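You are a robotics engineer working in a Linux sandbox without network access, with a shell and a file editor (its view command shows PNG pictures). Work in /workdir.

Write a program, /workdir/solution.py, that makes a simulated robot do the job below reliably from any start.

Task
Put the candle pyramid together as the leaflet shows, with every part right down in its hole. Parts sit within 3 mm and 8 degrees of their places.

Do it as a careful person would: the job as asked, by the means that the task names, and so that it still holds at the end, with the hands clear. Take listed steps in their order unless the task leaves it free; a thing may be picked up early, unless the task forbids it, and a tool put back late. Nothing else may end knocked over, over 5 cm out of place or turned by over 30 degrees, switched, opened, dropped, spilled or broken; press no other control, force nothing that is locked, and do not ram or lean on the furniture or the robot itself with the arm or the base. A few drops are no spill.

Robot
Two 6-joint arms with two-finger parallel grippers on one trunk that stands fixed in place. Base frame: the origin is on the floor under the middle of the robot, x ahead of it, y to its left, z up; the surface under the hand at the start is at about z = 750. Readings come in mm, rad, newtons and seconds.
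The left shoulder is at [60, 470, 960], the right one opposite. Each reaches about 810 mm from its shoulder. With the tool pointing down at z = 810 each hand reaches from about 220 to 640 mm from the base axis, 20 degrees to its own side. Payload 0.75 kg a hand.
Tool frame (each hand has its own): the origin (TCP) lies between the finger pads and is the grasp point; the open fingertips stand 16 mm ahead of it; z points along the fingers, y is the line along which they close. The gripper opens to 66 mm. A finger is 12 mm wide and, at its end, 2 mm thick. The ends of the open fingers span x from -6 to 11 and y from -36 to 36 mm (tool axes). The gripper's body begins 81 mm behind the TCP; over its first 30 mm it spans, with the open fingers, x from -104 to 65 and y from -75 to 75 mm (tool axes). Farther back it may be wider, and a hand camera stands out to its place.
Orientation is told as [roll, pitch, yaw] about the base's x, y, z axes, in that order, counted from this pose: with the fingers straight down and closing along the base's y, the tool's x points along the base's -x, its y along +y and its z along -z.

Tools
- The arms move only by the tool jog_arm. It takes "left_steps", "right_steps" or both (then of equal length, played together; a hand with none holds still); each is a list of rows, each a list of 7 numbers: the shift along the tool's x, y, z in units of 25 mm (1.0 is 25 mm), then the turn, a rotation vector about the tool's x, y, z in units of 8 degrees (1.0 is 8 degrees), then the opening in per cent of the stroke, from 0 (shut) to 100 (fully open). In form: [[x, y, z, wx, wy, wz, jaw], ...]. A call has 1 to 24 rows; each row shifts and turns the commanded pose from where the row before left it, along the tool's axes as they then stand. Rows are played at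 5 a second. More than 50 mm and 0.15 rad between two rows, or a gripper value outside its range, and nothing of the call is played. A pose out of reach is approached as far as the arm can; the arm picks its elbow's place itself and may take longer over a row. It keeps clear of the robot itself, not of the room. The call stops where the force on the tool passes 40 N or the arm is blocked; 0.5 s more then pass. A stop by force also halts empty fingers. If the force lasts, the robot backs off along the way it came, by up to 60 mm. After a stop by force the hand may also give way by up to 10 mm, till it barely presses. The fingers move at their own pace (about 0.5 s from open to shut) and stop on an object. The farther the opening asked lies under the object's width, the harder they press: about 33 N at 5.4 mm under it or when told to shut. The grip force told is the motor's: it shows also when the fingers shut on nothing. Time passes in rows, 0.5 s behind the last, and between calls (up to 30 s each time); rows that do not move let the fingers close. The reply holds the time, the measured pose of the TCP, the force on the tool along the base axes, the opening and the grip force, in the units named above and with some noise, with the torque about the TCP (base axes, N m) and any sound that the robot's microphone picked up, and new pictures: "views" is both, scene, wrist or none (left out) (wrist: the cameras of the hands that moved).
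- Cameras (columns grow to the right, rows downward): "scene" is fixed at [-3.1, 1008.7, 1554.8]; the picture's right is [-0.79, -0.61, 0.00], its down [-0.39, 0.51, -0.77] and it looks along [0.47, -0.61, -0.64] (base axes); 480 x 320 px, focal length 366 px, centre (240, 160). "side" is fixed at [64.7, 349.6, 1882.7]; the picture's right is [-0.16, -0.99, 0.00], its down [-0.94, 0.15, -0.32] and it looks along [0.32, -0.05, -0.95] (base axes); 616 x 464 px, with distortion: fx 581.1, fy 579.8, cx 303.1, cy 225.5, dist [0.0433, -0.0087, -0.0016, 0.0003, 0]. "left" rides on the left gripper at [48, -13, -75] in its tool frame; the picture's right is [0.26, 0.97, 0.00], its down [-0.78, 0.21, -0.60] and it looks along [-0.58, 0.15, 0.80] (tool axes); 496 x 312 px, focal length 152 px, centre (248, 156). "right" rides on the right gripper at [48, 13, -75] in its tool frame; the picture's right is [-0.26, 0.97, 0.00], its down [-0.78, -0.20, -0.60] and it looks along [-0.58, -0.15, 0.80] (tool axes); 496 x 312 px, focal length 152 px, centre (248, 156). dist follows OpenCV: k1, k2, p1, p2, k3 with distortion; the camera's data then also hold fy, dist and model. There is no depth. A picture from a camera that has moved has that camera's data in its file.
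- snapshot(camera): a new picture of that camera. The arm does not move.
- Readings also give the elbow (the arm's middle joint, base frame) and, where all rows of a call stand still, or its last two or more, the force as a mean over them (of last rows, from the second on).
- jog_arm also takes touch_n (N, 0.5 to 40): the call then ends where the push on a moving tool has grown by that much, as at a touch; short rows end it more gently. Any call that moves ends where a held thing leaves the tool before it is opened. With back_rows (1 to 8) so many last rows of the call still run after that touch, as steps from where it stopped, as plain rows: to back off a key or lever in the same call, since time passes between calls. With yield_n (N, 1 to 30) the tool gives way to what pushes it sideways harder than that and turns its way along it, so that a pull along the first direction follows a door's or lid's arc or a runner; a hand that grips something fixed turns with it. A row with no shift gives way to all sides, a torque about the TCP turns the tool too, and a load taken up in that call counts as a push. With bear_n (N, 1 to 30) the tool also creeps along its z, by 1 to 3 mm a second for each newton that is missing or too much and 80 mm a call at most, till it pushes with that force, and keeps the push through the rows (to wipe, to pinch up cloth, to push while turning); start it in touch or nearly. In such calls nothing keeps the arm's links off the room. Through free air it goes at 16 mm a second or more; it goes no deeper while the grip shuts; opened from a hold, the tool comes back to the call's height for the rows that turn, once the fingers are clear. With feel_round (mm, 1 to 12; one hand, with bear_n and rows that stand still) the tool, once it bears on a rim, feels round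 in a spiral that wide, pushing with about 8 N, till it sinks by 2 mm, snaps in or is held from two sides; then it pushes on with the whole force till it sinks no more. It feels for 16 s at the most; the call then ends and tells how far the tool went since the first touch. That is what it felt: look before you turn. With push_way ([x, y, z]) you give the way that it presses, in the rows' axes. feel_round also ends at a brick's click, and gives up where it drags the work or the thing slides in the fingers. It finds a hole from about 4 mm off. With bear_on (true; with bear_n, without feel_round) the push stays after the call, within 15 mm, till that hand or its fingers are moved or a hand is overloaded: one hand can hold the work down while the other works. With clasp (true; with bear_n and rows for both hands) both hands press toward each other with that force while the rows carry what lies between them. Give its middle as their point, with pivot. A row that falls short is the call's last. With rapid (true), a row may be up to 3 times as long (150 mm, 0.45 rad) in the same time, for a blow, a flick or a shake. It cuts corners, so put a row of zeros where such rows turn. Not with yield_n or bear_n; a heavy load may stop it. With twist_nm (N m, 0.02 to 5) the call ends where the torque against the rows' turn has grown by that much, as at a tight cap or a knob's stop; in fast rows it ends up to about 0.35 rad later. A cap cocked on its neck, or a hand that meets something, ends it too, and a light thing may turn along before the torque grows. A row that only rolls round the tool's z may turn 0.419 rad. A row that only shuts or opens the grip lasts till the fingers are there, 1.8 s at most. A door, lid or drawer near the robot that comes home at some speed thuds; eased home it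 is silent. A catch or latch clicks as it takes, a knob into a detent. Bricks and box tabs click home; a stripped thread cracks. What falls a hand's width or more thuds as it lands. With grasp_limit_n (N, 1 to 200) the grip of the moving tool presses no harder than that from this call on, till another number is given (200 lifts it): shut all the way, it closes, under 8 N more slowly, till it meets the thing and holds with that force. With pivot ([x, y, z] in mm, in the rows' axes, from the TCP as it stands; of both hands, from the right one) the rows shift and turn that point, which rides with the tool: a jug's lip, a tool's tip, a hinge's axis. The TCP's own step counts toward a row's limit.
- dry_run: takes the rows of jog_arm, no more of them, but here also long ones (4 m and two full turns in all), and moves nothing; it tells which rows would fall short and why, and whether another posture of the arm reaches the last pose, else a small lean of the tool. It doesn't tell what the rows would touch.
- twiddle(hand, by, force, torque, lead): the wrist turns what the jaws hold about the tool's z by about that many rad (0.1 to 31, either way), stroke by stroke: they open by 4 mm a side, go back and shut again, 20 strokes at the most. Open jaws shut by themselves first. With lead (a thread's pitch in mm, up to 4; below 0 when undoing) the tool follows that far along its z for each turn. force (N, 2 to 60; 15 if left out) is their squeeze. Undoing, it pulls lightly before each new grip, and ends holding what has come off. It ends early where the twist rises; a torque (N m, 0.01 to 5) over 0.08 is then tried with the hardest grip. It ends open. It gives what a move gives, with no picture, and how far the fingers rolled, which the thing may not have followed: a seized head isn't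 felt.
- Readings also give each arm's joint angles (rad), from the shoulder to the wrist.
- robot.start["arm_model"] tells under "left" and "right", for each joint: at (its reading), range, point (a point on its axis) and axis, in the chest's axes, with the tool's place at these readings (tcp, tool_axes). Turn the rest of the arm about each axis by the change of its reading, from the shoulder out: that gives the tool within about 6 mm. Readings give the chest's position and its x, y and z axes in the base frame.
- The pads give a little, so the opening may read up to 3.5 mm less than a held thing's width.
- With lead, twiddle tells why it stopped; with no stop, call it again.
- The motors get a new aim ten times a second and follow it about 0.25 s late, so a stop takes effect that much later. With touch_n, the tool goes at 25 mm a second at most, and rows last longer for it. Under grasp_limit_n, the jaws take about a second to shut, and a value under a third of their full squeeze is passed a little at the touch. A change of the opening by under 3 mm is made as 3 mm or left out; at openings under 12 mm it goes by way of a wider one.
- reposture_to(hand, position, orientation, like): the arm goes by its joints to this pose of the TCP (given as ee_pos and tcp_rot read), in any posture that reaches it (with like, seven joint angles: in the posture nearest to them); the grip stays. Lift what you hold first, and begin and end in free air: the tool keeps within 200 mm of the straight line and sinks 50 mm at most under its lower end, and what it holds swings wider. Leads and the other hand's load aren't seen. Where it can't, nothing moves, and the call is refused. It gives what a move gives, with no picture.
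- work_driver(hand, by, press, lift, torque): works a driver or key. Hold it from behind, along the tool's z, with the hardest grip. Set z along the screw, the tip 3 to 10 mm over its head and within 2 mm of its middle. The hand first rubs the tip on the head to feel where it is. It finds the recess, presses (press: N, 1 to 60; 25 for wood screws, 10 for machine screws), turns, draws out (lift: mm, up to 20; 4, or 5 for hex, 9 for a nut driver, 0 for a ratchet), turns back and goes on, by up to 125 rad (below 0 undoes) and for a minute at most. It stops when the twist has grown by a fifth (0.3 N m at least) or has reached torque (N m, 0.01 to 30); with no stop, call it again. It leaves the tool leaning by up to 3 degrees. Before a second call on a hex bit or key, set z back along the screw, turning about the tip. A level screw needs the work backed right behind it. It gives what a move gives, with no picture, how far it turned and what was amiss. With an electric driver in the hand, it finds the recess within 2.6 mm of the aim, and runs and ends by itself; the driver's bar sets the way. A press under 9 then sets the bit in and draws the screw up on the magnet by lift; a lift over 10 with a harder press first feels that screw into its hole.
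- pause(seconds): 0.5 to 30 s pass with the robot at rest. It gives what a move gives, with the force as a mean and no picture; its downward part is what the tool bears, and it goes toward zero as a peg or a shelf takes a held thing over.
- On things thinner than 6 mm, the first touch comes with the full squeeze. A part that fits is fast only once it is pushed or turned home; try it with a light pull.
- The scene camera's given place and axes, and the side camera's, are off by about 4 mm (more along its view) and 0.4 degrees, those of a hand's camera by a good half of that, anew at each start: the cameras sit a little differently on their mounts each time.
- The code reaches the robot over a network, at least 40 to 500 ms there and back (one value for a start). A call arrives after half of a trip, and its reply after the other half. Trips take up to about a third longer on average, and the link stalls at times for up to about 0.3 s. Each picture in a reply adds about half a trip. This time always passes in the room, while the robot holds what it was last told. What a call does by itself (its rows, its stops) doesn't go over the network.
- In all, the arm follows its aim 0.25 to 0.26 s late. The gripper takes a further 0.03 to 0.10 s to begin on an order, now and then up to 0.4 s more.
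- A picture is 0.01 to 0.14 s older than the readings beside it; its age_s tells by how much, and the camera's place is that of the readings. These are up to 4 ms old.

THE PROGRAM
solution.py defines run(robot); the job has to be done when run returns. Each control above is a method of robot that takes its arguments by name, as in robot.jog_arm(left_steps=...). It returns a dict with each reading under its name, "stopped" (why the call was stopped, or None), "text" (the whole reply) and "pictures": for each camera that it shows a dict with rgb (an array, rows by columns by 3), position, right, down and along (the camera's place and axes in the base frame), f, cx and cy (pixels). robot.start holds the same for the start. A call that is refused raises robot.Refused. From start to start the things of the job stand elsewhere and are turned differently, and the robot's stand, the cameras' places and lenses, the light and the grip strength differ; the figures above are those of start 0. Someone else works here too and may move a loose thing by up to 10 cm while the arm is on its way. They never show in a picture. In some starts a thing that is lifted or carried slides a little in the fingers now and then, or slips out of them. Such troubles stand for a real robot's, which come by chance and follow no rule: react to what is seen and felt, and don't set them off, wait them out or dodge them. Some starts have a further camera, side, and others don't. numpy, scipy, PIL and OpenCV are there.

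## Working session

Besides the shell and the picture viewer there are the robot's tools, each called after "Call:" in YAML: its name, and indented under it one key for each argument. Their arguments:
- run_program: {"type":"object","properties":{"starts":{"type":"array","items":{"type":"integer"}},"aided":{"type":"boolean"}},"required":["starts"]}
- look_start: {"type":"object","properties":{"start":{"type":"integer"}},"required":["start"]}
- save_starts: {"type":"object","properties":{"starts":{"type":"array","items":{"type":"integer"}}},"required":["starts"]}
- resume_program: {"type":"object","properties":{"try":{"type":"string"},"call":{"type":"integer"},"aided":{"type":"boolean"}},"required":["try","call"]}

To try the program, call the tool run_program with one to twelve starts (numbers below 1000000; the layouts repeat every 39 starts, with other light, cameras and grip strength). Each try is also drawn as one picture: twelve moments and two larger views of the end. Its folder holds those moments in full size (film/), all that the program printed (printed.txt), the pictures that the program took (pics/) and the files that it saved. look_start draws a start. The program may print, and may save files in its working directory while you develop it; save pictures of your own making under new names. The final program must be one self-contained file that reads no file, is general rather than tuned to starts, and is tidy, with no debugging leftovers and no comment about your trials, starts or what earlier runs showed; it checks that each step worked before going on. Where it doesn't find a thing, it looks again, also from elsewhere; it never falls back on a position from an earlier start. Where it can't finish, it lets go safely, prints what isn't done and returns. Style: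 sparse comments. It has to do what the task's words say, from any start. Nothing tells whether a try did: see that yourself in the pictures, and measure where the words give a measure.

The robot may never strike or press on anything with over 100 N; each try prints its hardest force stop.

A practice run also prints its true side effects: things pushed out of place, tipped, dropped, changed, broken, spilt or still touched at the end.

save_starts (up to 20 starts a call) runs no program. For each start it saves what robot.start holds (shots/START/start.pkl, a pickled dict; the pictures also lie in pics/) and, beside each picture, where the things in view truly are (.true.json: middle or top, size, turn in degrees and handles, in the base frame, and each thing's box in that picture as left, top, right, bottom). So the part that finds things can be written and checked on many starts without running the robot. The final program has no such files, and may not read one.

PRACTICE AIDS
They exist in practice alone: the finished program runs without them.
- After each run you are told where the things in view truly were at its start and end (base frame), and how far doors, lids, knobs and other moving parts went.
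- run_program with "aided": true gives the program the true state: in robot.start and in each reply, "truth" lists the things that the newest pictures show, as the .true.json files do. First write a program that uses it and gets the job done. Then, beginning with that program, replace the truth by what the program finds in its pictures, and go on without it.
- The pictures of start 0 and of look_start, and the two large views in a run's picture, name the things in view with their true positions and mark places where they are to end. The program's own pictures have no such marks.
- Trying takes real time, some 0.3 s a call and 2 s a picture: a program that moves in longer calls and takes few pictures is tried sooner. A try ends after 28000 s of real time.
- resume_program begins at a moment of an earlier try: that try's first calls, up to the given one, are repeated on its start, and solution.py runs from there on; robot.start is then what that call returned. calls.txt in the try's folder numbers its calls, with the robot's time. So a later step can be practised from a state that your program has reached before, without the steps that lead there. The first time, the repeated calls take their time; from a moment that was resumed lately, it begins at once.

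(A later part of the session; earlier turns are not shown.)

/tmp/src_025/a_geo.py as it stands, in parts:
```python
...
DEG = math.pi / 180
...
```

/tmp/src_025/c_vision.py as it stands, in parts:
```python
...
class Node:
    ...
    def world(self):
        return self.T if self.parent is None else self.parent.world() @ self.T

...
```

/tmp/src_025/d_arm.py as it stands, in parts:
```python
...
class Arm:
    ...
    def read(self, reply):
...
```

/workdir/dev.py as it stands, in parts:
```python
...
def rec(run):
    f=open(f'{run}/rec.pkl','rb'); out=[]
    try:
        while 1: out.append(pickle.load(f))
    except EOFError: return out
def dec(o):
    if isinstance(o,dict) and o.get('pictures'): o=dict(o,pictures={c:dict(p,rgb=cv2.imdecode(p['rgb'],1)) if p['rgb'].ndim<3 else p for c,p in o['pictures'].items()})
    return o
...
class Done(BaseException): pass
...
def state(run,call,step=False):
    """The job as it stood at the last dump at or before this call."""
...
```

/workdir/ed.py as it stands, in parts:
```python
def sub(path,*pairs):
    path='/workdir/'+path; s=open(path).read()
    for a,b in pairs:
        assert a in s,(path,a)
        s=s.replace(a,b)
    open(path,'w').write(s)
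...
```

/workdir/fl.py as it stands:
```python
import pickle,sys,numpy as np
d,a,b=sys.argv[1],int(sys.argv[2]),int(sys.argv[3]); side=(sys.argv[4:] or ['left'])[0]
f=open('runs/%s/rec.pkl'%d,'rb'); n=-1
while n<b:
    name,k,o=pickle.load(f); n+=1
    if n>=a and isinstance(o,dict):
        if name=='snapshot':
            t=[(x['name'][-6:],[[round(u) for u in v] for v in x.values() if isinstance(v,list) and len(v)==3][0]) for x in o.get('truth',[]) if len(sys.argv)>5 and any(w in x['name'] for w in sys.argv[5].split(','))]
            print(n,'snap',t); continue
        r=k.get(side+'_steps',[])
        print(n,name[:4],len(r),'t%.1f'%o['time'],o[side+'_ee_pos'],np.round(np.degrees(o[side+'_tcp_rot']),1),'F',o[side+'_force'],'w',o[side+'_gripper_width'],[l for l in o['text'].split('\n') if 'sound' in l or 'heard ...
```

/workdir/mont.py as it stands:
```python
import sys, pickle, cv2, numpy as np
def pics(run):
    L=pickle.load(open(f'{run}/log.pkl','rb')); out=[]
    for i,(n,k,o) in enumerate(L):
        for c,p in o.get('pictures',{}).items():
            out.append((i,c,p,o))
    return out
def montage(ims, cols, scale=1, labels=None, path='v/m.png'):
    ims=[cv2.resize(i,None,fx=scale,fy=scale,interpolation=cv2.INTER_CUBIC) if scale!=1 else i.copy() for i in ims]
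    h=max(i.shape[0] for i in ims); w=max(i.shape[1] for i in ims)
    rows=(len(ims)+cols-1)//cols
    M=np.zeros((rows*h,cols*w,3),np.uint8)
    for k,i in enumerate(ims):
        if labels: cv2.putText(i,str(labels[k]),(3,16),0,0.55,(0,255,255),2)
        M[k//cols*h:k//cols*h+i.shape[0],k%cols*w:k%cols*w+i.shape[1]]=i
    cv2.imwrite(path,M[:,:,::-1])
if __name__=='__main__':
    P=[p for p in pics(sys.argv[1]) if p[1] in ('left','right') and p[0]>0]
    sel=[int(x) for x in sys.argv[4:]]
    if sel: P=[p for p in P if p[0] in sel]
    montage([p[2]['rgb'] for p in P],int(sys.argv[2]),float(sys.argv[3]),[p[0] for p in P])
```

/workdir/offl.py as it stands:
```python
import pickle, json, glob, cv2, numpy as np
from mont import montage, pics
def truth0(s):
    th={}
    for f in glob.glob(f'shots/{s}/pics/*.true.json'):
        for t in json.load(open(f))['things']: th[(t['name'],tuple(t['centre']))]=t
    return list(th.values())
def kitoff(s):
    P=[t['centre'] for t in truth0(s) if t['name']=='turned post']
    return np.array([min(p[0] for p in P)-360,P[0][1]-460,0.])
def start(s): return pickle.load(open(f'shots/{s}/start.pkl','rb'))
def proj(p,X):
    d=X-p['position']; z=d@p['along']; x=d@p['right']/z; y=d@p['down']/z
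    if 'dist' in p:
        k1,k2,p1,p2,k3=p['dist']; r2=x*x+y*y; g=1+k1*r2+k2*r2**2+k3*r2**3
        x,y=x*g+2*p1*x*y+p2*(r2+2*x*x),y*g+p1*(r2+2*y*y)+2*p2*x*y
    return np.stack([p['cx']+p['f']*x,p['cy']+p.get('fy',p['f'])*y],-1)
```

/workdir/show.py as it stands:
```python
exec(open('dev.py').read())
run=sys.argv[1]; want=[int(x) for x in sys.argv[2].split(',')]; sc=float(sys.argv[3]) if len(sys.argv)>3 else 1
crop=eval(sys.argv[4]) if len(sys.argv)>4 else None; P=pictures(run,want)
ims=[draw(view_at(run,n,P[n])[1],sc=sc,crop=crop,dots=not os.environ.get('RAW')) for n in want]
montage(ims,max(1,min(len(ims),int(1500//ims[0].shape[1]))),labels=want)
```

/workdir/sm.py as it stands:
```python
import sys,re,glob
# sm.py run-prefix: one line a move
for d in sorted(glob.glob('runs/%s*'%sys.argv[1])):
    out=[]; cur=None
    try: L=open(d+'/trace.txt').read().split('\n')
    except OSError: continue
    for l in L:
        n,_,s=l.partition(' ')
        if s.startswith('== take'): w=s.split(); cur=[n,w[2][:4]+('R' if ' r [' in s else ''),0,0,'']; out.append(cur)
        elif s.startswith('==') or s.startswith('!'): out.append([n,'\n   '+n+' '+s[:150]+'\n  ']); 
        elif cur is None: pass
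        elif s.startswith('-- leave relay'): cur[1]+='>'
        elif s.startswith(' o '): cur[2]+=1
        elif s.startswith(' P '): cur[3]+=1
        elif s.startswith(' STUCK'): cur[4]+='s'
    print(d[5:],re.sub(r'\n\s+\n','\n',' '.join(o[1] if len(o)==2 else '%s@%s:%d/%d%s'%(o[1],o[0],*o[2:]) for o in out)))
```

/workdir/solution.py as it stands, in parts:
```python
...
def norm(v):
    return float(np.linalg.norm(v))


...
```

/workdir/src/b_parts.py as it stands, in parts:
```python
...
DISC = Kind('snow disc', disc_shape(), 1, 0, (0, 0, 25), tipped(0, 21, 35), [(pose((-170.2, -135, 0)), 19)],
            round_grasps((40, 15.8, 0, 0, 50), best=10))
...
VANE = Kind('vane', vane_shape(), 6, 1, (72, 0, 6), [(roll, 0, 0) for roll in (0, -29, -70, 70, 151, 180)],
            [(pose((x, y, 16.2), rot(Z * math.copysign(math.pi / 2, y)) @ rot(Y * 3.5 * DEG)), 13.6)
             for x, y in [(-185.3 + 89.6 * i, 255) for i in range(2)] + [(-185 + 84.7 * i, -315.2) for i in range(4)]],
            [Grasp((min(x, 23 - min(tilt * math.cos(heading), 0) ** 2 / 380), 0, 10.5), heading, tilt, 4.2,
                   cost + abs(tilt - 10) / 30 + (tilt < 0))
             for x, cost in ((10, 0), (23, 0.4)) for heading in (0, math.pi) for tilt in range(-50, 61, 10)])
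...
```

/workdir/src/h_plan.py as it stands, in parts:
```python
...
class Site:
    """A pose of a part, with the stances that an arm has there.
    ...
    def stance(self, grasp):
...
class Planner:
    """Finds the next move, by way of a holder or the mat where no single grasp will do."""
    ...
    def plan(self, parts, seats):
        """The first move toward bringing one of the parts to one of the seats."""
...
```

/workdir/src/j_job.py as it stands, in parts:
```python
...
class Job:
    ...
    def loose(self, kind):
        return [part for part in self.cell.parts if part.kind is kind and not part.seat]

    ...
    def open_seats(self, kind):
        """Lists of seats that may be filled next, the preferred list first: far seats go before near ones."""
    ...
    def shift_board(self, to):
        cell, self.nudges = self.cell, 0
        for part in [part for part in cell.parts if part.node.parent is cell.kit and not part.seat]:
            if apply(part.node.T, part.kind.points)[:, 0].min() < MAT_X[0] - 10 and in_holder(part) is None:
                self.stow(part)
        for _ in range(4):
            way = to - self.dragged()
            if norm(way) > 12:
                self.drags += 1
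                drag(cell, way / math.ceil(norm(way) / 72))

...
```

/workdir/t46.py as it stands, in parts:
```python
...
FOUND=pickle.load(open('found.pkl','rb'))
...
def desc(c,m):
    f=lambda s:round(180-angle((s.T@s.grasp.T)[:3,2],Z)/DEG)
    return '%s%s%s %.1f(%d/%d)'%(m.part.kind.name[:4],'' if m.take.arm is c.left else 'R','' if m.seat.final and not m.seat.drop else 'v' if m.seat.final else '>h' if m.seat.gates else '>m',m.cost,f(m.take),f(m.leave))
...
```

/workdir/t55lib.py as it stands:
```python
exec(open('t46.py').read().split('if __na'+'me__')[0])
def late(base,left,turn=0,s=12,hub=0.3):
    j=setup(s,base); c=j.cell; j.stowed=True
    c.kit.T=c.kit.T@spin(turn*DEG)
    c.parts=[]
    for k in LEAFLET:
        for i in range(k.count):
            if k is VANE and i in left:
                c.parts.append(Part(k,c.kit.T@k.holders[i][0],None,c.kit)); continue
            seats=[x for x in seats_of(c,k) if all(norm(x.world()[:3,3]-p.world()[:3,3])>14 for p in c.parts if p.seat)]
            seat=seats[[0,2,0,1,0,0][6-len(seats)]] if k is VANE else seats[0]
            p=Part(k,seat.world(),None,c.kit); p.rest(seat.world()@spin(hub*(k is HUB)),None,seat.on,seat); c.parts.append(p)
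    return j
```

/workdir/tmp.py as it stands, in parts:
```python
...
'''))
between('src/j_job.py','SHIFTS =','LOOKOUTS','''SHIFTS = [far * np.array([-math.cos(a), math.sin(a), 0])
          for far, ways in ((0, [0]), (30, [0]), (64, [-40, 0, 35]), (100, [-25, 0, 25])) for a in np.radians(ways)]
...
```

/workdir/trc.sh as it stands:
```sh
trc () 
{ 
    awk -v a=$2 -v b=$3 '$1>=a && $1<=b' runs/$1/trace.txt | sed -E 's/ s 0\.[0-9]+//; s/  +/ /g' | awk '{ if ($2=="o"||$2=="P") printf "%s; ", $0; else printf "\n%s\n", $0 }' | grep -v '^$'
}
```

```bash
cd /workdir && sleep 100; cat o1.txt; cat > t58.py <<'E'
exec(open('t55lib.py').read())
for p in FOUND[12][1]:
    if p[0]=='vane': print(p[1][:3,3].round(),p[1][:3,0].round(2),p[1][:3,2].round(2))
for base in ((525,240),(525,290),(525,340),(455,240)):
    j=late(base,[0]); c=j.cell; v=j.loose(VANE)[0]
    v.node.T=min((T for n,T in FOUND[12][1] if n=='vane'),key=lambda T:T[0,3])
    m=Planner(c).plan([v],j.open_seats(VANE)[0]); print(base,m and desc(c,m))
    s=Site(c,c.left,v,v.world())
    print([(round(g.T[0,3]),round(st.cost,1)) for g in VANE.grasps for st in [s.stance(g)] if st])
E
OMP_NUM_THREADS=1 python t58.py
```

```text
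9 [575. 235.] hub >h 4.6(40/50), vaneR>h 4.1(28/0)[147s], DRAG[-48.  21.]l(-165,170)>[529. 265.] 2, DRAG[-49.  12.]l(-170,-135)>[483. 272.] -0, vane 1.8(10/10)[26s], vane 2.6(3/0), vane 2.9(6/10), vane 4.5(17/20), vane 8.0(36/40), vaneR>m 9.0(34/47), vane 1.7(30/30), DRAG[ 37. -15.]l(-165,170)>[513. 251.] -2, DRAG[44. -9.]l(-170,-135)>[552. 254.] 0, DRAG[  5. -11.]l(-125,170)>[557. 244.] 0 | 274s
(12, 525, 340) [525. 340.] vane 1.1(5/10), vane 2.4(43/20), vane 2.8(6/10), vane 3.3(6/10), vane 5.5(26/30), DRAG[-57.  37.]l(-165,170)>[478. 382.] 3, DRAG[-22. -42.]l(-85,-245)>[461. 336.] 2, DRAG[  9. -37.]l(-125,170)>[475. 293.] 2, vaneR>h 10.3(44/40), vane 1.9(10/10), DRAG[36. 34.]l(-125,170)>[496. 315.] -3, DRAG[14. 11.]l(-85,-245)>[501. 327.] -2 | 137s
[-96. 255.  16.] [ 0.    1.   -0.07] [0.02 0.07 1.  ]
[-185. -315.   19.] [ 0.   -1.   -0.09] [-0.01 -0.09  1.  ]
[-100. -316.   17.] [ 0.   -1.   -0.08] [-0.01 -0.08  1.  ]
[ -16. -316.   17.] [ 0.   -1.   -0.07] [-0.01 -0.07  1.  ]
[  69. -316.   16.] [-0.   -1.   -0.06] [ 0.   -0.06  1.  ]
[-256.  296.   -1.] [ 0.34  0.94 -0.02] [-0.58  0.23  0.78]
(525, 240) None
[]
(525, 290) vane 6.5(48/30)
[(28, np.float64(1.3)), (23, np.float64(2.7))]
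(525, 340) vane 4.2(43/20)
[(17, np.float64(0.7)), (16, np.float64(0.7)), (14, np.float64(2.0)), (11, np.float64(1.6)), (13, np.float64(1.1)), (28, np.float64(1.0)), (28, np.float64(1.0)), (27, np.float64(0.8)), (23, np.float64(1.2)), (23, np.float64(1.2))]
(455, 240) None
[]
```

```bash
cd /workdir && python - <<'E'
from ed import *
sub('src/j_job.py',('if norm(way) > 12:','if norm(way) > 16:'))
E
sh build.sh dev_trace.py dev_log.py && cat > t59.py <<'E'
import os,sys,pickle,numpy as np
sys.path.insert(0,'/workdir')
exec(open('dev.py').read())
R=rec('runs/025_start22')[:32]
class Fk:
    class Refused(Exception): pass
    def __init__(s): s.start=dec(R[0][2]); s.k=0
    def __getattr__(s,name):
        def f(**k):
            s.k+=1
            while s.k<len(R) and R[s.k][0]!=name: s.k+=1
            if s.k>=len(R): raise Done()
            return dec(R[s.k][2])
        return f
import runpy
os.makedirs('runs/000_t',exist_ok=True); os.chdir('runs/000_t'); os.system('rm -f *')
try: runpy.run_path('/workdir/solution.py')['run'](Fk())
except Done: pass
os.chdir('/workdir'); print(open('runs/000_t/trace.txt').read()[:600]); os.system('ls -l runs/000_t')
j=state('000_t',29); print(len(j.cell.parts), j.cell.kit.T[:3,3])
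E
OMP_NUM_THREADS=1 python t59.py; grep -n snapshot runs/025_start22/calls.txt | head -12 | cut -d: -f2 | cut -d' ' -f1 | tr '\n' ' '; python show.py 000_t 12 1; ls -l v/m.png
```

```text
total 6252
-rw-r--r-- 1 agent agent 6040728 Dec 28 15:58 rec.pkl
-rw-r--r-- 1 agent agent  355419 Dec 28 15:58 states.pkl
-rw-r--r-- 1 agent agent     124 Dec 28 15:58 trace.txt
29 == survey 19 seated 0
29 == take snow disc l [-170,-136,0] tilt 1 g [0,40] 0 tool 1 c 0.3 t 49 wall 15 16 base [0.1,0.1]

19 [524.43 288.32 762.  ]
4 5 6 7 12 15 18 21 24 27 28 29 -rw-r--r-- 1 agent agent 269836 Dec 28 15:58 v/m.png
```

Call:
run_program:
  starts: [48,55,60,64,73,51,42,54,70,68,41,72]
  aided: true

```text
start 48: the program ran to its end; ended at 2106 s after 1162 calls; force stops 0; side effects: py vane1 is still touched; picture: runs/026_start48/film.png
truly, at the start (base frame, mm): snow disc middle [341.0, 106.0, 782.0], turned 64.0 degrees; wooden fir middle [364.0, 423.0, 794.0], turned 37.0 degrees; wooden snowman middle [383.0, 304.0, 793.0], turned -91.0 degrees; turned post middle [410.0, 410.0, 838.0], turned -90.0 degrees; pyramid candle middle [410.0, -5.0, 797.0], turned -90.0 degrees; turned post middle [490.0, 410.0, 838.0], turned -90.0 degrees; pyramid candle middle [490.0, -5.0, 797.0], turned -90.0 degrees; turned post middle [570.0, 410.0, 838.0], turned -90.0 degrees; pyramid candle middle [570.0, -5.0, 797.0], turned -90.0 degrees; turned post middle [650.0, 410.0, 838.0], turned -90.0 degrees; pyramid candle middle [650.0, -5.0, 797.0], turned -90.0 degrees; cross frame middle [671.0, 567.0, 767.0], turned 89.0 degrees; hub shaft middle [524.0, 69.0, 795.0], turned -179.0 degrees; wooden vane middle [390.0, 544.0, 777.0], turned 90.0 degrees; wooden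 vane middle [480.0, 544.0, 777.0], turned 90.0 degrees; wooden vane middle [374.0, -142.0, 764.0], turned -34.0 degrees
truly, at the end (base frame, mm): snow disc middle [477.0, 280.0, 793.0], turned 135.0 degrees; wooden snowman middle [453.0, 304.0, 820.0], turned -87.0 degrees; turned post middle [525.0, 231.0, 838.0], turned -109.0 degrees; pyramid candle middle [560.0, 278.0, 819.0], turned 180.0 degrees; turned post middle [526.0, 327.0, 838.0], turned -100.0 degrees; pyramid candle middle [476.0, 197.0, 819.0], turned 19.0 degrees; turned post middle [429.0, 233.0, 838.0], turned -110.0 degrees; pyramid candle middle [479.0, 363.0, 819.0], turned -152.0 degrees; turned post middle [430.0, 329.0, 838.0], turned -100.0 degrees; pyramid candle middle [394.0, 282.0, 819.0], turned -61.0 degrees; cross frame middle [478.0, 280.0, 897.0], turned -1.0 degrees; hub shaft middle [479.0, 280.0, 887.0], turned 106.0 degrees; wooden vane middle [410.0, 297.0, 947.0], turned 166.0 degrees; wooden vane middle [548.0, 262.0, 971.0], turned -17.0 degrees; wooden vane middle [284.0, -80.0, 777.0], turned -92.0 degrees; wooden vane middle [369.0, -82.0, 777.0], turned -92.0 degrees
trouble: the vane does not go in
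trouble: there is no place for the vane
trouble: there is no place for the vane
trouble: there is no place for the vane
trouble: there is no place for the vane
trouble: there is no place for the vane
trouble: there is no place for the vane
trouble: there is no place for the vane
not done: 5 x vane, the frame leans

start 55: the program ran to its end; ended at 2072 s after 1360 calls; force stops 0; side effects: none; picture: runs/026_start55/film.png
truly, at the start (base frame, mm): snow disc middle [346.0, 110.0, 783.0], turned 44.0 degrees; wooden fir middle [560.0, 448.0, 794.0], turned -85.0 degrees; wooden snowman middle [392.0, 338.0, 774.0], turned 158.0 degrees; turned post middle [410.0, 410.0, 838.0], turned -90.0 degrees; pyramid candle middle [410.0, -5.0, 797.0], turned -90.0 degrees; turned post middle [490.0, 410.0, 838.0], turned -90.0 degrees; pyramid candle middle [490.0, -5.0, 797.0], turned -90.0 degrees; turned post middle [570.0, 410.0, 838.0], turned -90.0 degrees; pyramid candle middle [570.0, -5.0, 797.0], turned -90.0 degrees; turned post middle [650.0, 410.0, 838.0], turned -90.0 degrees; pyramid candle middle [650.0, -5.0, 797.0], turned -90.0 degrees; cross frame middle [644.0, 558.0, 767.0], turned 114.0 degrees; hub shaft middle [516.0, 83.0, 795.0], turned -73.0 degrees; wooden vane middle [347.0, 572.0, 764.0], turned 59.0 degrees; wooden vane middle [480.0, 544.0, 777.0], turned 90.0 degrees; wooden vane middle [390.0, -125.0, 777.0], turned -90.0 degrees
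truly, at the end (base frame, mm): snow disc middle [542.0, 244.0, 793.0], turned 139.0 degrees; wooden fir middle [567.0, 222.0, 821.0], turned -20.0 degrees; wooden snowman middle [516.0, 267.0, 820.0], turned -105.0 degrees; turned post middle [590.0, 197.0, 838.0], turned -108.0 degrees; pyramid candle middle [625.0, 245.0, 819.0], turned 161.0 degrees; turned post middle [590.0, 293.0, 838.0], turned -99.0 degrees; pyramid candle middle [543.0, 162.0, 819.0], turned 21.0 degrees; turned post middle [495.0, 196.0, 838.0], turned -108.0 degrees; pyramid candle middle [543.0, 327.0, 819.0], turned -151.0 degrees; turned post middle [494.0, 292.0, 838.0], turned -99.0 degrees; pyramid candle middle [460.0, 244.0, 819.0], turned -49.0 degrees; cross frame middle [542.0, 245.0, 897.0], turned 90.0 degrees; hub shaft middle [542.0, 245.0, 887.0], turned 84.0 degrees; wooden vane middle [484.0, 287.0, 946.0], turned 144.0 degrees; wooden vane middle [607.0, 275.0, 946.0], turned 24.0 degrees; wooden vane middle [600.0, 203.0, 946.0], turned -36.0 degrees
trouble: the snowman is not where it was
trouble: the snowman is not where it was
the pyramid is complete

start 60: the program ran to its end; ended at 3130 s after 2214 calls; force stops 0; side effects: none; picture: runs/026_start60/film.png
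truly, at the start (base frame, mm): snow disc middle [405.0, 5.0, 787.0], turned -90.0 degrees; wooden fir middle [396.0, 260.0, 794.0], turned -169.0 degrees; wooden snowman middle [537.0, -20.0, 793.0], turned 8.0 degrees; turned post middle [410.0, 310.0, 838.0], turned -90.0 degrees; pyramid candle middle [410.0, -105.0, 797.0], turned -90.0 degrees; turned post middle [490.0, 310.0, 838.0], turned -90.0 degrees; pyramid candle middle [490.0, -105.0, 797.0], turned -90.0 degrees; turned post middle [570.0, 310.0, 838.0], turned -90.0 degrees; pyramid candle middle [570.0, -105.0, 797.0], turned -90.0 degrees; turned post middle [650.0, 310.0, 838.0], turned -90.0 degrees; pyramid candle middle [650.0, -105.0, 797.0], turned -90.0 degrees; cross frame middle [602.0, 497.0, 767.0], turned 143.0 degrees; hub shaft middle [615.0, -28.0, 795.0], turned -113.0 degrees; wooden vane middle [390.0, 444.0, 777.0], turned 90.0 degrees; wooden vane middle [480.0, 444.0, 777.0], turned 90.0 degrees; wooden vane middle [390.0, -225.0, 777.0], turned -90.0 degrees
truly, at the end (base frame, mm): snow disc middle [492.0, 175.0, 793.0], turned -69.0 degrees; wooden fir middle [504.0, 143.0, 821.0], turned 118.0 degrees; wooden snowman middle [479.0, 206.0, 820.0], turned -106.0 degrees; turned post middle [445.0, 224.0, 838.0], turned -89.0 degrees; pyramid candle middle [574.0, 172.0, 819.0], turned -80.0 degrees; turned post middle [541.0, 221.0, 838.0], turned -105.0 degrees; pyramid candle middle [494.0, 257.0, 819.0], turned -111.0 degrees; turned post middle [538.0, 125.0, 838.0], turned -106.0 degrees; turned post middle [442.0, 128.0, 838.0], turned -113.0 degrees; pyramid candle middle [489.0, 92.0, 819.0], turned -112.0 degrees; cross frame middle [492.0, 174.0, 897.0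], turned 88.0 degrees; hub shaft middle [492.0, 174.0, 887.0], turned -4.0 degrees; wooden vane middle [563.0, 168.0, 946.0], turned -4.0 degrees; wooden vane middle [420.0, 179.0, 946.0], turned 176.0 degrees; wooden vane middle [523.0, 109.0, 946.0], turned -64.0 degrees; wooden vane middle [460.0, 238.0, 946.0], turned 116.0 degrees
trouble: the grip on the snowman is wrong
trouble: the snowman is not where it was
trouble: the vane does not go in
trouble: the vane is not where it was
trouble: the vane does not go in
trouble: the vane does not go in
trouble: the vane is not right down
not done: 1 x vane, the frame leans

start 64: the program ran to its end; ended at 1866 s after 1243 calls; force stops 0; side effects: none; picture: runs/026_start64/film.png
truly, at the start (base frame, mm): snow disc middle [405.0, 5.0, 787.0], turned -90.0 degrees; wooden fir middle [432.0, 147.0, 794.0], turned 43.0 degrees; wooden snowman middle [488.0, -43.0, 793.0], turned -139.0 degrees; turned post middle [410.0, 310.0, 838.0], turned -90.0 degrees; pyramid candle middle [410.0, -105.0, 797.0], turned -90.0 degrees; turned post middle [490.0, 310.0, 838.0], turned -90.0 degrees; pyramid candle middle [490.0, -105.0, 797.0], turned -90.0 degrees; turned post middle [570.0, 310.0, 838.0], turned -90.0 degrees; pyramid candle middle [570.0, -105.0, 797.0], turned -90.0 degrees; turned post middle [650.0, 310.0, 838.0], turned -90.0 degrees; pyramid candle middle [650.0, -105.0, 797.0], turned -90.0 degrees; cross frame middle [645.0, 467.0, 767.0], turned -78.0 degrees; hub shaft middle [615.0, -19.0, 795.0], turned -78.0 degrees; wooden vane middle [390.0, 444.0, 777.0], turned 90.0 degrees; wooden vane middle [480.0, 444.0, 777.0], turned 90.0 degrees; wooden vane middle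 [354.0, -192.0, 767.0], turned -58.0 degrees
truly, at the end (base frame, mm): snow disc middle [547.0, 143.0, 793.0], turned -68.0 degrees; wooden fir middle [559.0, 112.0, 821.0], turned 48.0 degrees; wooden snowman middle [534.0, 175.0, 820.0], turned -122.0 degrees; turned post middle [498.0, 190.0, 838.0], turned -101.0 degrees; pyramid candle middle [630.0, 145.0, 819.0], turned -77.0 degrees; turned post middle [594.0, 192.0, 838.0], turned -102.0 degrees; pyramid candle middle [548.0, 60.0, 819.0], turned 21.0 degrees; turned post middle [596.0, 96.0, 838.0], turned -102.0 degrees; pyramid candle middle [546.0, 226.0, 819.0], turned -159.0 degrees; turned post middle [500.0, 94.0, 838.0], turned -111.0 degrees; pyramid candle middle [464.0, 142.0, 819.0], turned -119.0 degrees; cross frame middle [547.0, 143.0, 897.0], turned -89.0 degrees; hub shaft middle [546.0, 143.0, 887.0], turned -39.0 degrees; wooden vane middle [491.0, 188.0, 946.0], turned 141.0 degrees; wooden vane middle [534.0, 73.0, 946.0], turned -99.0 degrees; wooden vane middle [601.0, 98.0, 946.0], turned -39.0 degrees
trouble: the hub shaft is not where it was
the pyramid is complete

start 73: the program ran to its end; ended at 2291 s after 1328 calls; force stops 0; side effects: none; picture: runs/026_start73/film.png
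truly, at the start (base frame, mm): snow disc middle [362.0, -3.0, 783.0], turned 163.0 degrees; wooden fir middle [354.0, 335.0, 794.0], turned 108.0 degrees; wooden snowman middle [514.0, -37.0, 793.0], turned 111.0 degrees; turned post middle [410.0, 310.0, 838.0], turned -90.0 degrees; pyramid candle middle [410.0, -105.0, 797.0], turned -90.0 degrees; turned post middle [490.0, 310.0, 838.0], turned -90.0 degrees; pyramid candle middle [490.0, -105.0, 797.0], turned -90.0 degrees; turned post middle [570.0, 310.0, 838.0], turned -90.0 degrees; pyramid candle middle [570.0, -105.0, 797.0], turned -90.0 degrees; turned post middle [650.0, 310.0, 838.0], turned -90.0 degrees; pyramid candle middle [650.0, -105.0, 797.0], turned -90.0 degrees; cross frame middle [586.0, 428.0, 767.0], turned -12.0 degrees; hub shaft middle [400.0, 134.0, 795.0], turned 108.0 degrees; wooden vane middle [350.0, 442.0, 768.0], turned -71.0 degrees; wooden vane middle [480.0, 445.0, 777.0], turned 90.0 degrees; wooden vane middle [390.0, -225.0, 777.0], turned -90.0 degrees
truly, at the end (base frame, mm): snow disc middle [548.0, 144.0, 793.0], turned -158.0 degrees; wooden fir middle [580.0, 158.0, 821.0], turned 158.0 degrees; wooden snowman middle [517.0, 131.0, 820.0], turned 125.0 degrees; turned post middle [499.0, 190.0, 838.0], turned -101.0 degrees; pyramid candle middle [632.0, 147.0, 819.0], turned -77.0 degrees; turned post middle [595.0, 194.0, 838.0], turned -102.0 degrees; pyramid candle middle [552.0, 61.0, 819.0], turned 23.0 degrees; turned post middle [598.0, 98.0, 838.0], turned -101.0 degrees; pyramid candle middle [546.0, 227.0, 819.0], turned -170.0 degrees; turned post middle [503.0, 95.0, 838.0], turned -109.0 degrees; pyramid candle middle [466.0, 142.0, 819.0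], turned -119.0 degrees; cross frame middle [548.0, 145.0, 897.0], turned -88.0 degrees; hub shaft middle [548.0, 144.0, 887.0], turned 67.0 degrees; wooden vane middle [505.0, 201.0, 946.0], turned 127.0 degrees; wooden vane middle [592.0, 88.0, 946.0], turned -53.0 degrees; wooden vane middle [619.0, 154.0, 946.0], turned 7.0 degrees
trouble: the snow disc hangs badly in the hand
trouble: out of the reach of the left arm
the pyramid is complete

start 51: the program ran to its end; ended at 1856 s after 1194 calls; force stops 0; side effects: py vane0 on the floor; picture: runs/026_start51/film.png
truly, at the start (base frame, mm): snow disc middle [355.0, 155.0, 787.0], turned -90.0 degrees; wooden fir middle [299.0, 371.0, 794.0], turned -112.0 degrees; wooden snowman middle [298.0, 262.0, 793.0], turned -55.0 degrees; turned post middle [360.0, 460.0, 838.0], turned -90.0 degrees; pyramid candle middle [360.0, 45.0, 797.0], turned -90.0 degrees; turned post middle [440.0, 460.0, 838.0], turned -90.0 degrees; pyramid candle middle [440.0, 45.0, 797.0], turned -90.0 degrees; turned post middle [520.0, 460.0, 838.0], turned -90.0 degrees; pyramid candle middle [520.0, 45.0, 797.0], turned -90.0 degrees; turned post middle [600.0, 460.0, 838.0], turned -90.0 degrees; pyramid candle middle [600.0, 45.0, 797.0], turned -90.0 degrees; cross frame middle [575.0, 577.0, 767.0], turned -136.0 degrees; hub shaft middle [548.0, 119.0, 795.0], turned -128.0 degrees; wooden vane middle [284.0, 632.0, 763.0], turned 70.0 degrees; wooden vane middle [430.0, 594.0, 777.0], turned 90.0 degrees; wooden vane middle [340.0, -75.0, 777.0], turned -90.0 degrees
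truly, at the end (base frame, mm): snow disc middle [462.0, 249.0, 793.0], turned -59.0 degrees; wooden snowman middle [445.0, 278.0, 820.0], turned -35.0 degrees; pyramid candle middle [464.0, 166.0, 819.0], turned 38.0 degrees; turned post middle [416.0, 199.0, 838.0], turned -122.0 degrees; pyramid candle middle [545.0, 251.0, 819.0], turned -89.0 degrees; turned post middle [509.0, 298.0, 838.0], turned -78.0 degrees; pyramid candle middle [461.0, 332.0, 819.0], turned -138.0 degrees; turned post middle [512.0, 202.0, 838.0], turned -102.0 degrees; pyramid candle middle [380.0, 247.0, 819.0], turned -31.0 degrees; cross frame middle [463.0, 248.0, 897.0], turned -179.0 degrees; hub shaft middle [462.0, 249.0, 887.0], turned 68.0 degrees; wooden vane middle [533.0, 259.0, 946.0], turned 8.0 degrees; wooden vane middle [418.0, 306.0, 946.0], turned 128.0 degrees; wooden vane middle [435.0, 183.0, 946.0], turned -112.0 degrees; wooden vane middle [489.0, 315.0, 946.0], turned 68.0 degrees; wooden vane middle [391.0, 240.0, 946.0], turned -172.0 degrees
trouble: the vane is not right down
trouble: the vane is not where it was
trouble: there is no way to bring a vane to its place
trouble: there is no way to bring a vane to its place
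trouble: there is no way to bring a vane to its place
trouble: there is no way to bring a vane to its place
trouble: a vane is missing
not done: 1 x vane

start 42: the program ran to its end; ended at 2313 s after 1401 calls; force stops 0; side effects: none; picture: runs/026_start42/film.png
truly, at the start (base frame, mm): snow disc middle [335.0, 148.0, 785.0], turned -97.0 degrees; wooden fir middle [485.0, 453.0, 794.0], turned -172.0 degrees; wooden snowman middle [452.0, 372.0, 793.0], turned 171.0 degrees; turned post middle [360.0, 410.0, 838.0], turned -90.0 degrees; pyramid candle middle [360.0, -5.0, 797.0], turned -90.0 degrees; turned post middle [440.0, 410.0, 838.0], turned -90.0 degrees; pyramid candle middle [436.0, -7.0, 798.0], turned -95.0 degrees; turned post middle [520.0, 410.0, 838.0], turned -90.0 degrees; pyramid candle middle [523.0, -8.0, 798.0], turned -84.0 degrees; turned post middle [600.0, 410.0, 838.0], turned -90.0 degrees; pyramid candle middle [600.0, -5.0, 797.0], turned -90.0 degrees; cross frame middle [635.0, 534.0, 767.0], turned -48.0 degrees; hub shaft middle [483.0, -111.0, 829.0], turned 86.0 degrees; wooden vane middle [340.0, 544.0, 777.0], turned 90.0 degrees; wooden vane middle [430.0, 544.0, 777.0], turned 90.0 degrees; wooden vane middle [340.0, -125.0, 777.0], turned -90.0 degrees
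truly, at the end (base frame, mm): snow disc middle [475.0, 282.0, 793.0], turned -97.0 degrees; pyramid candle middle [478.0, 199.0, 819.0], turned 35.0 degrees; turned post middle [429.0, 232.0, 838.0], turned -107.0 degrees; pyramid candle middle [473.0, 364.0, 819.0], turned 178.0 degrees; pyramid candle middle [393.0, 279.0, 819.0], turned -10.0 degrees; cross frame middle [475.0, 282.0, 897.0], turned -88.0 degrees; hub shaft middle [475.0, 282.0, 887.0], turned 120.0 degrees; wooden vane middle [546.0, 283.0, 946.0], turned 0.0 degrees; wooden vane middle [510.0, 344.0, 946.0], turned 60.0 degrees; wooden vane middle [439.0, 220.0, 946.0], turned -120.0 degrees; wooden vane middle [403.0, 283.0, 945.0], turned -180.0 degrees; wooden vane middle [346.0, -112.0, 769.0], turned -28.0 degrees; wooden vane middle [558.0, -81.0, 777.0], turned -88.0 degrees
trouble: the grip on the snowman is wrong
trouble: the cross frame is not where it was
trouble: the candle is not where it was
trouble: the grip on the candle is wrong
trouble: the vane is not where it was
trouble: out of the reach of the left arm
trouble: out of the reach of the left arm
not done: 2 x vane, the frame leans

start 54: the program ran to its end; ended at 1666 s after 970 calls; force stops 0; side effects: none; picture: runs/026_start54/film.png
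truly, at the start (base frame, mm): snow disc middle [300.0, 129.0, 783.0], turned -91.0 degrees; wooden fir middle [306.0, 47.0, 794.0], turned 130.0 degrees; wooden snowman middle [337.0, 237.0, 793.0], turned 66.0 degrees; turned post middle [360.0, 460.0, 838.0], turned -90.0 degrees; pyramid candle middle [360.0, 45.0, 797.0], turned -90.0 degrees; turned post middle [440.0, 460.0, 838.0], turned -90.0 degrees; pyramid candle middle [440.0, 45.0, 797.0], turned -90.0 degrees; turned post middle [520.0, 460.0, 838.0], turned -90.0 degrees; pyramid candle middle [517.0, 42.0, 798.0], turned -96.0 degrees; turned post middle [600.0, 460.0, 838.0], turned -90.0 degrees; pyramid candle middle [600.0, 45.0, 797.0], turned -90.0 degrees; cross frame middle [611.0, 576.0, 767.0], turned 40.0 degrees; hub shaft middle [518.0, 127.0, 829.0], turned -58.0 degrees; wooden vane middle [332.0, 403.0, 764.0], turned -9.0 degrees; wooden vane middle [430.0, 594.0, 777.0], turned 90.0 degrees; wooden vane middle [340.0, -75.0, 777.0], turned -90.0 degrees
truly, at the end (base frame, mm): snow disc middle [526.0, 284.0, 793.0], turned 75.0 degrees; wooden fir middle [535.0, 317.0, 821.0], turned 23.0 degrees; wooden snowman middle [548.0, 212.0, 796.0], turned 32.0 degrees; turned post middle [482.0, 336.0, 838.0], turned -20.0 degrees; pyramid candle middle [520.0, 202.0, 819.0], turned 36.0 degrees; turned post middle [475.0, 240.0, 838.0], turned -94.0 degrees; pyramid candle middle [609.0, 279.0, 819.0], turned -4.0 degrees; turned post middle [637.0, 316.0, 809.0], turned 175.0 degrees; pyramid candle middle [532.0, 367.0, 819.0], turned -112.0 degrees; turned post middle [571.0, 233.0, 838.0], turned -103.0 degrees; pyramid candle middle [443.0, 290.0, 819.0], turned -14.0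 degrees; cross frame middle [526.0, 285.0, 897.0], turned -3.0 degrees; hub shaft middle [544.0, 621.0, 785.0], turned -139.0 degrees; wooden vane middle [332.0, 403.0, 764.0], turned -9.0 degrees; wooden vane middle [430.0, 594.0, 777.0], turned 90.0 degrees; wooden vane middle [340.0, -75.0, 777.0], turned -90.0 degrees
trouble: the post is not where it was
trouble: the hub shaft is not where it was
trouble: the grip on the hub shaft is wrong
trouble: the grip on the hub shaft is wrong
trouble: the grip on the hub shaft is wrong
trouble: the hub shaft is not where it was
trouble: the hub shaft is not where it was
not done: 1 x hub shaft, 6 x vane

start 70: the program ran to its end; ended at 2060 s after 1379 calls; force stops 0; side effects: none; picture: runs/026_start70/film.png
truly, at the start (base frame, mm): snow disc middle [315.0, 129.0, 784.0], turned -103.0 degrees; wooden fir middle [390.0, 259.0, 774.0], turned -86.0 degrees; wooden snowman middle [477.0, 103.0, 793.0], turned -57.0 degrees; turned post middle [360.0, 410.0, 838.0], turned -90.0 degrees; pyramid candle middle [360.0, -5.0, 797.0], turned -90.0 degrees; turned post middle [440.0, 410.0, 838.0], turned -90.0 degrees; pyramid candle middle [441.0, -5.0, 797.0], turned -90.0 degrees; turned post middle [520.0, 410.0, 838.0], turned -90.0 degrees; pyramid candle middle [522.0, -8.0, 798.0], turned -89.0 degrees; turned post middle [600.0, 410.0, 838.0], turned -90.0 degrees; pyramid candle middle [600.0, -5.0, 797.0], turned -90.0 degrees; cross frame middle [587.0, 605.0, 767.0], turned 61.0 degrees; hub shaft middle [486.0, -40.0, 828.0], turned -36.0 degrees; wooden vane middle [340.0, 544.0, 777.0], turned 90.0 degrees; wooden vane middle [430.0, 544.0, 777.0], turned 90.0 degrees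; wooden vane middle [340.0, -125.0, 777.0], turned -90.0 degrees
truly, at the end (base frame, mm): snow disc middle [497.0, 240.0, 793.0], turned -50.0 degrees; wooden fir middle [519.0, 214.0, 821.0], turned -128.0 degrees; wooden snowman middle [475.0, 266.0, 820.0], turned -33.0 degrees; turned post middle [546.0, 287.0, 838.0], turned -82.0 degrees; pyramid candle middle [580.0, 238.0, 819.0], turned -80.0 degrees; turned post middle [544.0, 191.0, 838.0], turned -103.0 degrees; pyramid candle middle [495.0, 157.0, 819.0], turned 17.0 degrees; turned post middle [448.0, 192.0, 838.0], turned -122.0 degrees; pyramid candle middle [498.0, 323.0, 819.0], turned -100.0 degrees; turned post middle [450.0, 288.0, 838.0], turned -96.0 degrees; cross frame middle [497.0, 239.0, 897.0], turned -1.0 degrees; hub shaft middle [497.0, 240.0, 887.0], turned -17.0 degrees; wooden vane middle [429.0, 261.0, 946.0], turned 163.0 degrees; wooden vane middle [565.0, 219.0, 946.0], turned -17.0 degrees; wooden vane middle [513.0, 170.0, 946.0], turned -77.0 degrees; wooden vane middle [481.0, 310.0, 946.0], turned 103.0 degrees
trouble: the hub shaft is not where it was
trouble: the vane is not where it was
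the pyramid is complete

start 68: the program ran to its end; ended at 1990 s after 1278 calls; force stops 0; side effects: none; picture: runs/026_start68/film.png
truly, at the start (base frame, mm): snow disc middle [296.0, 101.0, 783.0], turned -64.0 degrees; wooden fir middle [387.0, 250.0, 774.0], turned -93.0 degrees; wooden snowman middle [300.0, -10.0, 793.0], turned 76.0 degrees; turned post middle [360.0, 410.0, 838.0], turned -90.0 degrees; pyramid candle middle [360.0, -5.0, 797.0], turned -90.0 degrees; turned post middle [440.0, 410.0, 838.0], turned -90.0 degrees; pyramid candle middle [440.0, -5.0, 797.0], turned -90.0 degrees; turned post middle [520.0, 410.0, 838.0], turned -90.0 degrees; pyramid candle middle [520.0, -5.0, 797.0], turned -90.0 degrees; turned post middle [600.0, 410.0, 838.0], turned -90.0 degrees; pyramid candle middle [600.0, -5.0, 797.0], turned -90.0 degrees; cross frame middle [574.0, 532.0, 767.0], turned 10.0 degrees; hub shaft middle [484.0, 64.0, 789.0], turned -92.0 degrees; wooden vane middle [340.0, 544.0, 777.0], turned 90.0 degrees; wooden vane middle [430.0, 544.0, 777.0], turned 90.0 degrees; wooden vane middle [340.0, -125.0, 777.0], turned -90.0 degrees
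truly, at the end (base frame, mm): snow disc middle [495.0, 246.0, 793.0], turned 65.0 degrees; wooden fir middle [481.0, 215.0, 821.0], turned -6.0 degrees; wooden snowman middle [509.0, 277.0, 820.0], turned 115.0 degrees; turned post middle [545.0, 293.0, 838.0], turned -99.0 degrees; pyramid candle middle [579.0, 244.0, 819.0], turned -80.0 degrees; turned post middle [542.0, 197.0, 838.0], turned -111.0 degrees; pyramid candle middle [493.0, 163.0, 819.0], turned 28.0 degrees; turned post middle [446.0, 200.0, 838.0], turned -106.0 degrees; pyramid candle middle [498.0, 329.0, 819.0], turned -127.0 degrees; turned post middle [449.0, 296.0, 838.0], turned -106.0 degrees; pyramid candle middle [413.0, 249.0, 819.0], turned -121.0 degrees; cross frame middle [495.0, 247.0, 897.0], turned -2.0 degrees; hub shaft middle [495.0, 246.0, 887.0], turned 65.0 degrees; wooden vane middle [423.0, 240.0, 946.0], turned -175.0 degrees; wooden vane middle [454.0, 305.0, 946.0], turned 125.0 degrees; wooden vane middle [535.0, 187.0, 946.0], turned -55.0 degrees
the pyramid is complete

start 41: the program ran to its end; ended at 2302 s after 1937 calls; force stops 0; side effects: none; picture: runs/026_start41/film.png
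truly, at the start (base frame, mm): snow disc middle [305.0, 184.0, 783.0], turned -130.0 degrees; wooden fir middle [321.0, 533.0, 794.0], turned 23.0 degrees; wooden snowman middle [378.0, 430.0, 793.0], turned -171.0 degrees; turned post middle [360.0, 510.0, 838.0], turned -90.0 degrees; pyramid candle middle [360.0, 95.0, 797.0], turned -90.0 degrees; turned post middle [440.0, 510.0, 838.0], turned -90.0 degrees; pyramid candle middle [440.0, 95.0, 797.0], turned -90.0 degrees; turned post middle [520.0, 510.0, 838.0], turned -90.0 degrees; pyramid candle middle [520.0, 95.0, 797.0], turned -90.0 degrees; turned post middle [600.0, 510.0, 838.0], turned -90.0 degrees; pyramid candle middle [600.0, 95.0, 797.0], turned -90.0 degrees; cross frame middle [543.0, 700.0, 767.0], turned 178.0 degrees; hub shaft middle [589.0, 163.0, 848.0], turned -90.0 degrees; wooden vane middle [340.0, 644.0, 777.0], turned 90.0 degrees; wooden vane middle [430.0, 644.0, 777.0], turned 90.0 degrees; wooden vane middle [328.0, -25.0, 768.0], turned 20.0 degrees
truly, at the end (base frame, mm): snow disc middle [525.0, 340.0, 793.0], turned -175.0 degrees; wooden fir middle [326.0, -59.0, 794.0], turned -119.0 degrees; wooden snowman middle [378.0, 430.0, 793.0], turned -171.0 degrees; turned post middle [360.0, 510.0, 838.0], turned -90.0 degrees; pyramid candle middle [360.0, 95.0, 797.0], turned -90.0 degrees; turned post middle [440.0, 510.0, 838.0], turned -90.0 degrees; pyramid candle middle [440.0, 95.0, 797.0], turned -90.0 degrees; turned post middle [520.0, 510.0, 838.0], turned -90.0 degrees; pyramid candle middle [520.0, 95.0, 797.0], turned -90.0 degrees; turned post middle [600.0, 510.0, 838.0], turned -90.0 degrees; pyramid candle middle [600.0, 95.0, 797.0], turned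 -90.0 degrees; cross frame middle [543.0, 700.0, 767.0], turned 178.0 degrees; hub shaft middle [589.0, 162.0, 848.0], turned -90.0 degrees; wooden vane middle [340.0, 644.0, 777.0], turned 90.0 degrees; wooden vane middle [430.0, 644.0, 777.0], turned 90.0 degrees; wooden vane middle [329.0, -26.0, 767.0], turned 18.0 degrees
trouble: the fir does not go in
trouble: the grip on the fir is wrong
trouble: the fir does not go in
trouble: the fir does not go in
trouble: the fir does not go in
trouble: the fir does not go in
trouble: the fir does not go in
not done: 1 x fir, 1 x snowman, 4 x post, 1 x cross frame, 4 x candle, 1 x hub shaft, 6 x vane

start 72: the program ran to its end; ended at 1926 s after 1010 calls; force stops 0; side effects: none; picture: runs/026_start72/film.png
truly, at the start (base frame, mm): snow disc middle [355.0, 205.0, 787.0], turned -90.0 degrees; wooden fir middle [348.0, 402.0, 794.0], turned -118.0 degrees; wooden snowman middle [357.0, 314.0, 793.0], turned 167.0 degrees; turned post middle [360.0, 510.0, 838.0], turned -90.0 degrees; pyramid candle middle [360.0, 95.0, 797.0], turned -90.0 degrees; turned post middle [440.0, 510.0, 838.0], turned -90.0 degrees; pyramid candle middle [440.0, 95.0, 797.0], turned -90.0 degrees; turned post middle [520.0, 510.0, 838.0], turned -90.0 degrees; pyramid candle middle [520.0, 95.0, 797.0], turned -90.0 degrees; turned post middle [600.0, 510.0, 838.0], turned -90.0 degrees; pyramid candle middle [600.0, 95.0, 797.0], turned -90.0 degrees; cross frame middle [536.0, 618.0, 767.0], turned 166.0 degrees; hub shaft middle [553.0, 164.0, 795.0], turned -178.0 degrees; wooden vane middle [340.0, 644.0, 777.0], turned 90.0 degrees; wooden vane middle [430.0, 645.0, 777.0], turned 90.0 degrees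; wooden vane middle [340.0, -25.0, 777.0], turned -90.0 degrees
truly, at the end (base frame, mm): snow disc middle [505.0, 346.0, 793.0], turned -69.0 degrees; wooden fir middle [517.0, 315.0, 821.0], turned 111.0 degrees; wooden snowman middle [493.0, 378.0, 820.0], turned -178.0 degrees; turned post middle [555.0, 300.0, 838.0], turned -121.0 degrees; pyramid candle middle [588.0, 348.0, 819.0], turned -169.0 degrees; turned post middle [459.0, 297.0, 838.0], turned -122.0 degrees; pyramid candle middle [507.0, 264.0, 819.0], turned 32.0 degrees; turned post middle [456.0, 393.0, 838.0], turned -110.0 degrees; pyramid candle middle [504.0, 430.0, 819.0], turned -150.0 degrees; turned post middle [552.0, 395.0, 838.0], turned -112.0 degrees; pyramid candle middle [422.0, 345.0, 819.0], turned -49.0 degrees; cross frame middle [505.0, 347.0, 897.0], turned -179.0 degrees; hub shaft middle [505.0, 347.0, 887.0], turned 106.0 degrees; wooden vane middle [555.0, 398.0, 946.0], turned 46.0 degrees; wooden vane middle [435.0, 364.0, 946.0], turned 166.0 degrees; wooden vane middle [574.0, 330.0, 946.0], turned -14.0 degrees
the pyramid is complete
```

```bash
cd /workdir; cp -r src /tmp/src_026; python sm.py 026_start41 | cut -c1-200; . ./trc.sh; trc 026_start41 29 420 | cut -c1-1800
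```

```text
026_start41 
   29 == survey 19 seated 0
   snow@29:6/4 fir>@101:37/14s 
   423 ! TROUBLE the fir does not go in in run>enter
   427 ! put_away
   fir@447:0/0 
   465 ! TROUBLE the grip on the fir is wrong in take>seize
   fir@467:34/12 
   769 ! TROUBLE the fir does not go in in run>enter
   773 ! let_go
   781 ! forget fir
   805 == survey 19 seated 1
   fir>@805:34/15s 
   1046 ! TROUBLE the fir does not go in in run>enter
   1050 ! put_away
   fir@1080:26/12 
   1314 ! TROUBLE the fir does not go in in run>enter
   1318 ! put_away
   1318 ! let_go
   1326 ! forget fir
   1363 == survey 19 seated 1
   fir>@1363:37/16s 
   1655 ! TROUBLE the fir does not go in in run>enter
   1659 ! put_away
   fir@1699:28/13s 
   1922 ! TROUBLE the fir does not go in in run>enter
   1924 ! let_go
   1932 ! forget fir
  
29 == survey 19 seated 0
29 == take snow disc l [-207,-154,-1] tilt 34 g [0,40] 0 tool 34 c 0.9 t 40 wall 110 19 base [-0.2,0]
50 taken w 15.1 [-0.1,0.1,0.2,-0.6,-0.8,0]
50 -- leave final [0,0,7] tool 0 c 0.3
57 o [-1.1,0.1,32.4] t 0.3; 60 o [0,-0.3,22.6] t 0.4; 62 P [1.2,-0.5,19] t 0.4; 67 o [-0.1,0.2,21.9] t 0.7; 69 P [-0.4,0.2,17.4] t 0.3; 73 o [0.4,-0.3,21.5] t 0.9 off [1,-0.1]; 75 P [2.1,-0.5,19.5] t 0.4 off [1,-0.1]; 86 o [0.8,0.6,22.4] t 0.5 off [-1,0.1]; 93 o [-0.3,0.2,22.2] t 0.3 off [-1,0.1]; 95 P [0.4,0,14.4] t 1.7 off [-1,0.1]; 
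98 sunk [-0.1,0.3,0.3]
101 seated snow disc [-0.3,0.2,0] t 0.4
101 == take fir l [-204,193,1] tilt 1 g [0,48] 20 tool 21 c 0.5 t 140 wall 224 25 base [-0.3,0]
115 taken w 14.6 [0.7,0.1,-0.3,0.9,-0.1,-0.3]
115 -- leave final [10,-32,26] tool 20 c 0
122 o [-0.6,0,22.3] t 0.1; 132 o [-1,-0.3,12.1] t 0.7; 141 o [-0.7,-0.2,12.8] t 0.7; 149 o [0.4,-0.2,13.6] t 1; 151 P [0.3,-0.2,8.2] t 0.6; 162 o [0.4,-1.3,10.8] t 1.6; 172 o [0,0.3,11.4] t 0.7; 174 P [0.5,0.1,9] t 0.2; 184 o [1,0.1,8.7] t 3.9 off [1,-0.2]; 187 o [-1.6,-0.8,11.7] t 0.7 off [1,-0.2]; 196 o [0.7,0.8,10.6] t 1.1 off [1,-0.2]; 199 o [-0.2,0.4,10.4] t 0.9 off [1,-0.2]; 201 P [-0.9,0.3,7.4] t 0.8 off [1,-0.2]; 210 o [5.4,1.6,10.9] t 1.8 off [-1,0.2]; 220 o [0.6,-0.7,12] t 0.9 off [-1,0.2]; 222 o [0.2,0.2,11.8] t 1 off [-1,0.2]; 224 P [-0.4,0.2,7.7] t 0.8 off [-1,0.2]; 228 o [2.2,0.3,9.4] t 2 off [0.2,1]; 236 o [0.5,0.3,10.1] t 1.1 off [0.2,1]; 238 P [-0.6,0,7.7] t 1 off [0.2,1]; 244 o [1.1,-0.3,10.1] t 1.8 off [-0.2,-1]; 253 o [0.2,-0.3,11.5] t 1 off [-0.2,-1]; 255 P [-0.1,-0.3,7.8] t 0.9 off [-0.2,-1]; 265 o [-0.9,-1.2,9.7] t 2.1 off [1.9,-0.4]; 275 o [-1.6,-0.6,11] t 0.7 off [1.9,-0.4]; 284 o [0.6,1.4,11.9] t 1.6 off [1.9,-0.4]; 287 o [-0.3,-0.2,10] t 0.9 off [1.9,-0.4]; 289 P [-0.7,-0.1,7.6] t 0.8 off [1.9,-0.4]; 296 o [0.4,-0.4,10.1] t 1.6 off [-1.9,0.4]; 298 P [0.5,-0.7,7.7] t 1.7 off [-1.9,0.4]; 309 o [0.4,-0.9,10.7] t 1.6 off [1.5,1]; 319 o [-1,0.3,11] t 0.6 off [1.5,1]; 328 o [0,0.1,12.1] t 1 off [1.5,1]; 330 P [0,0.7,8] t 0.7 off [1.5,1]; 341 o [1.7,0.5,10] t 2.1 off [-1.5,-1]; 351 o [0.2,-1.1,11.6] t 0.5 off [-1.5,-1]; 360 o [-0.3,1.1,12] t 0.9 off [-1.5,-1]; 369 o [0.2,0.7,11.2] t 0.9 off [-1.5,-1]; 371 P [0.7,0.6,9.1] t 1 off [-1.5,-1]; 375 o [0.8,-0.3,9.4] t 3.3 off [0.9,-1.5]; 385 o [-1.9,-0.8,11.8] t 0.5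 off [0.9,-1.5]; 394 o [0.9,-0.4,12.1] t 1.2 off [0.9,-1.5]; 404 o [1.2,-0.8,12] t 1 off [0.9,-1.5]; 406 P [0.5,-0.7,8.4] t 0.7 off [0.9,-1.5]; 410 o [1,0.7,9.8] t 3.4 off [-0.9,1.5]; 420 o [0,0.4,11] t 1.4 off [-0.9,1.5]; 
```

```bash
cd /workdir && python show.py 026_start41 "101,149,151,199" 2.4 "(100,10,400,220)"; python fl.py 026_start41 101 101 left disc; python fl.py 026_start41 149 149 left disc,fir;python fl.py 026_start41 151 151 left disc,fir; python - <<'E'
exec(open('dev.py').read())
for n in (101,149,769):
    j=state('026_start41',n)
    for p in j.cell.parts:
        if p.kind is DISC: print(p.world()[:3,3], math.atan2(*p.world()[1::-1,0])/DEG)
E
```

```text
101 snap [('w disc', [525, 340, 793])]
149 snap [('w disc', [525, 340, 793]), ('en fir', [538, 307, 834])]
151 snap [('w disc', [525, 339, 794]), ('en fir', [538, 307, 827])]
[522.52 339.55 768.75] -71.8683571403519
[522.17 339.69 768.81] -71.55594334516499
[522.57 339.54 768.98] -73.86967117788058
```

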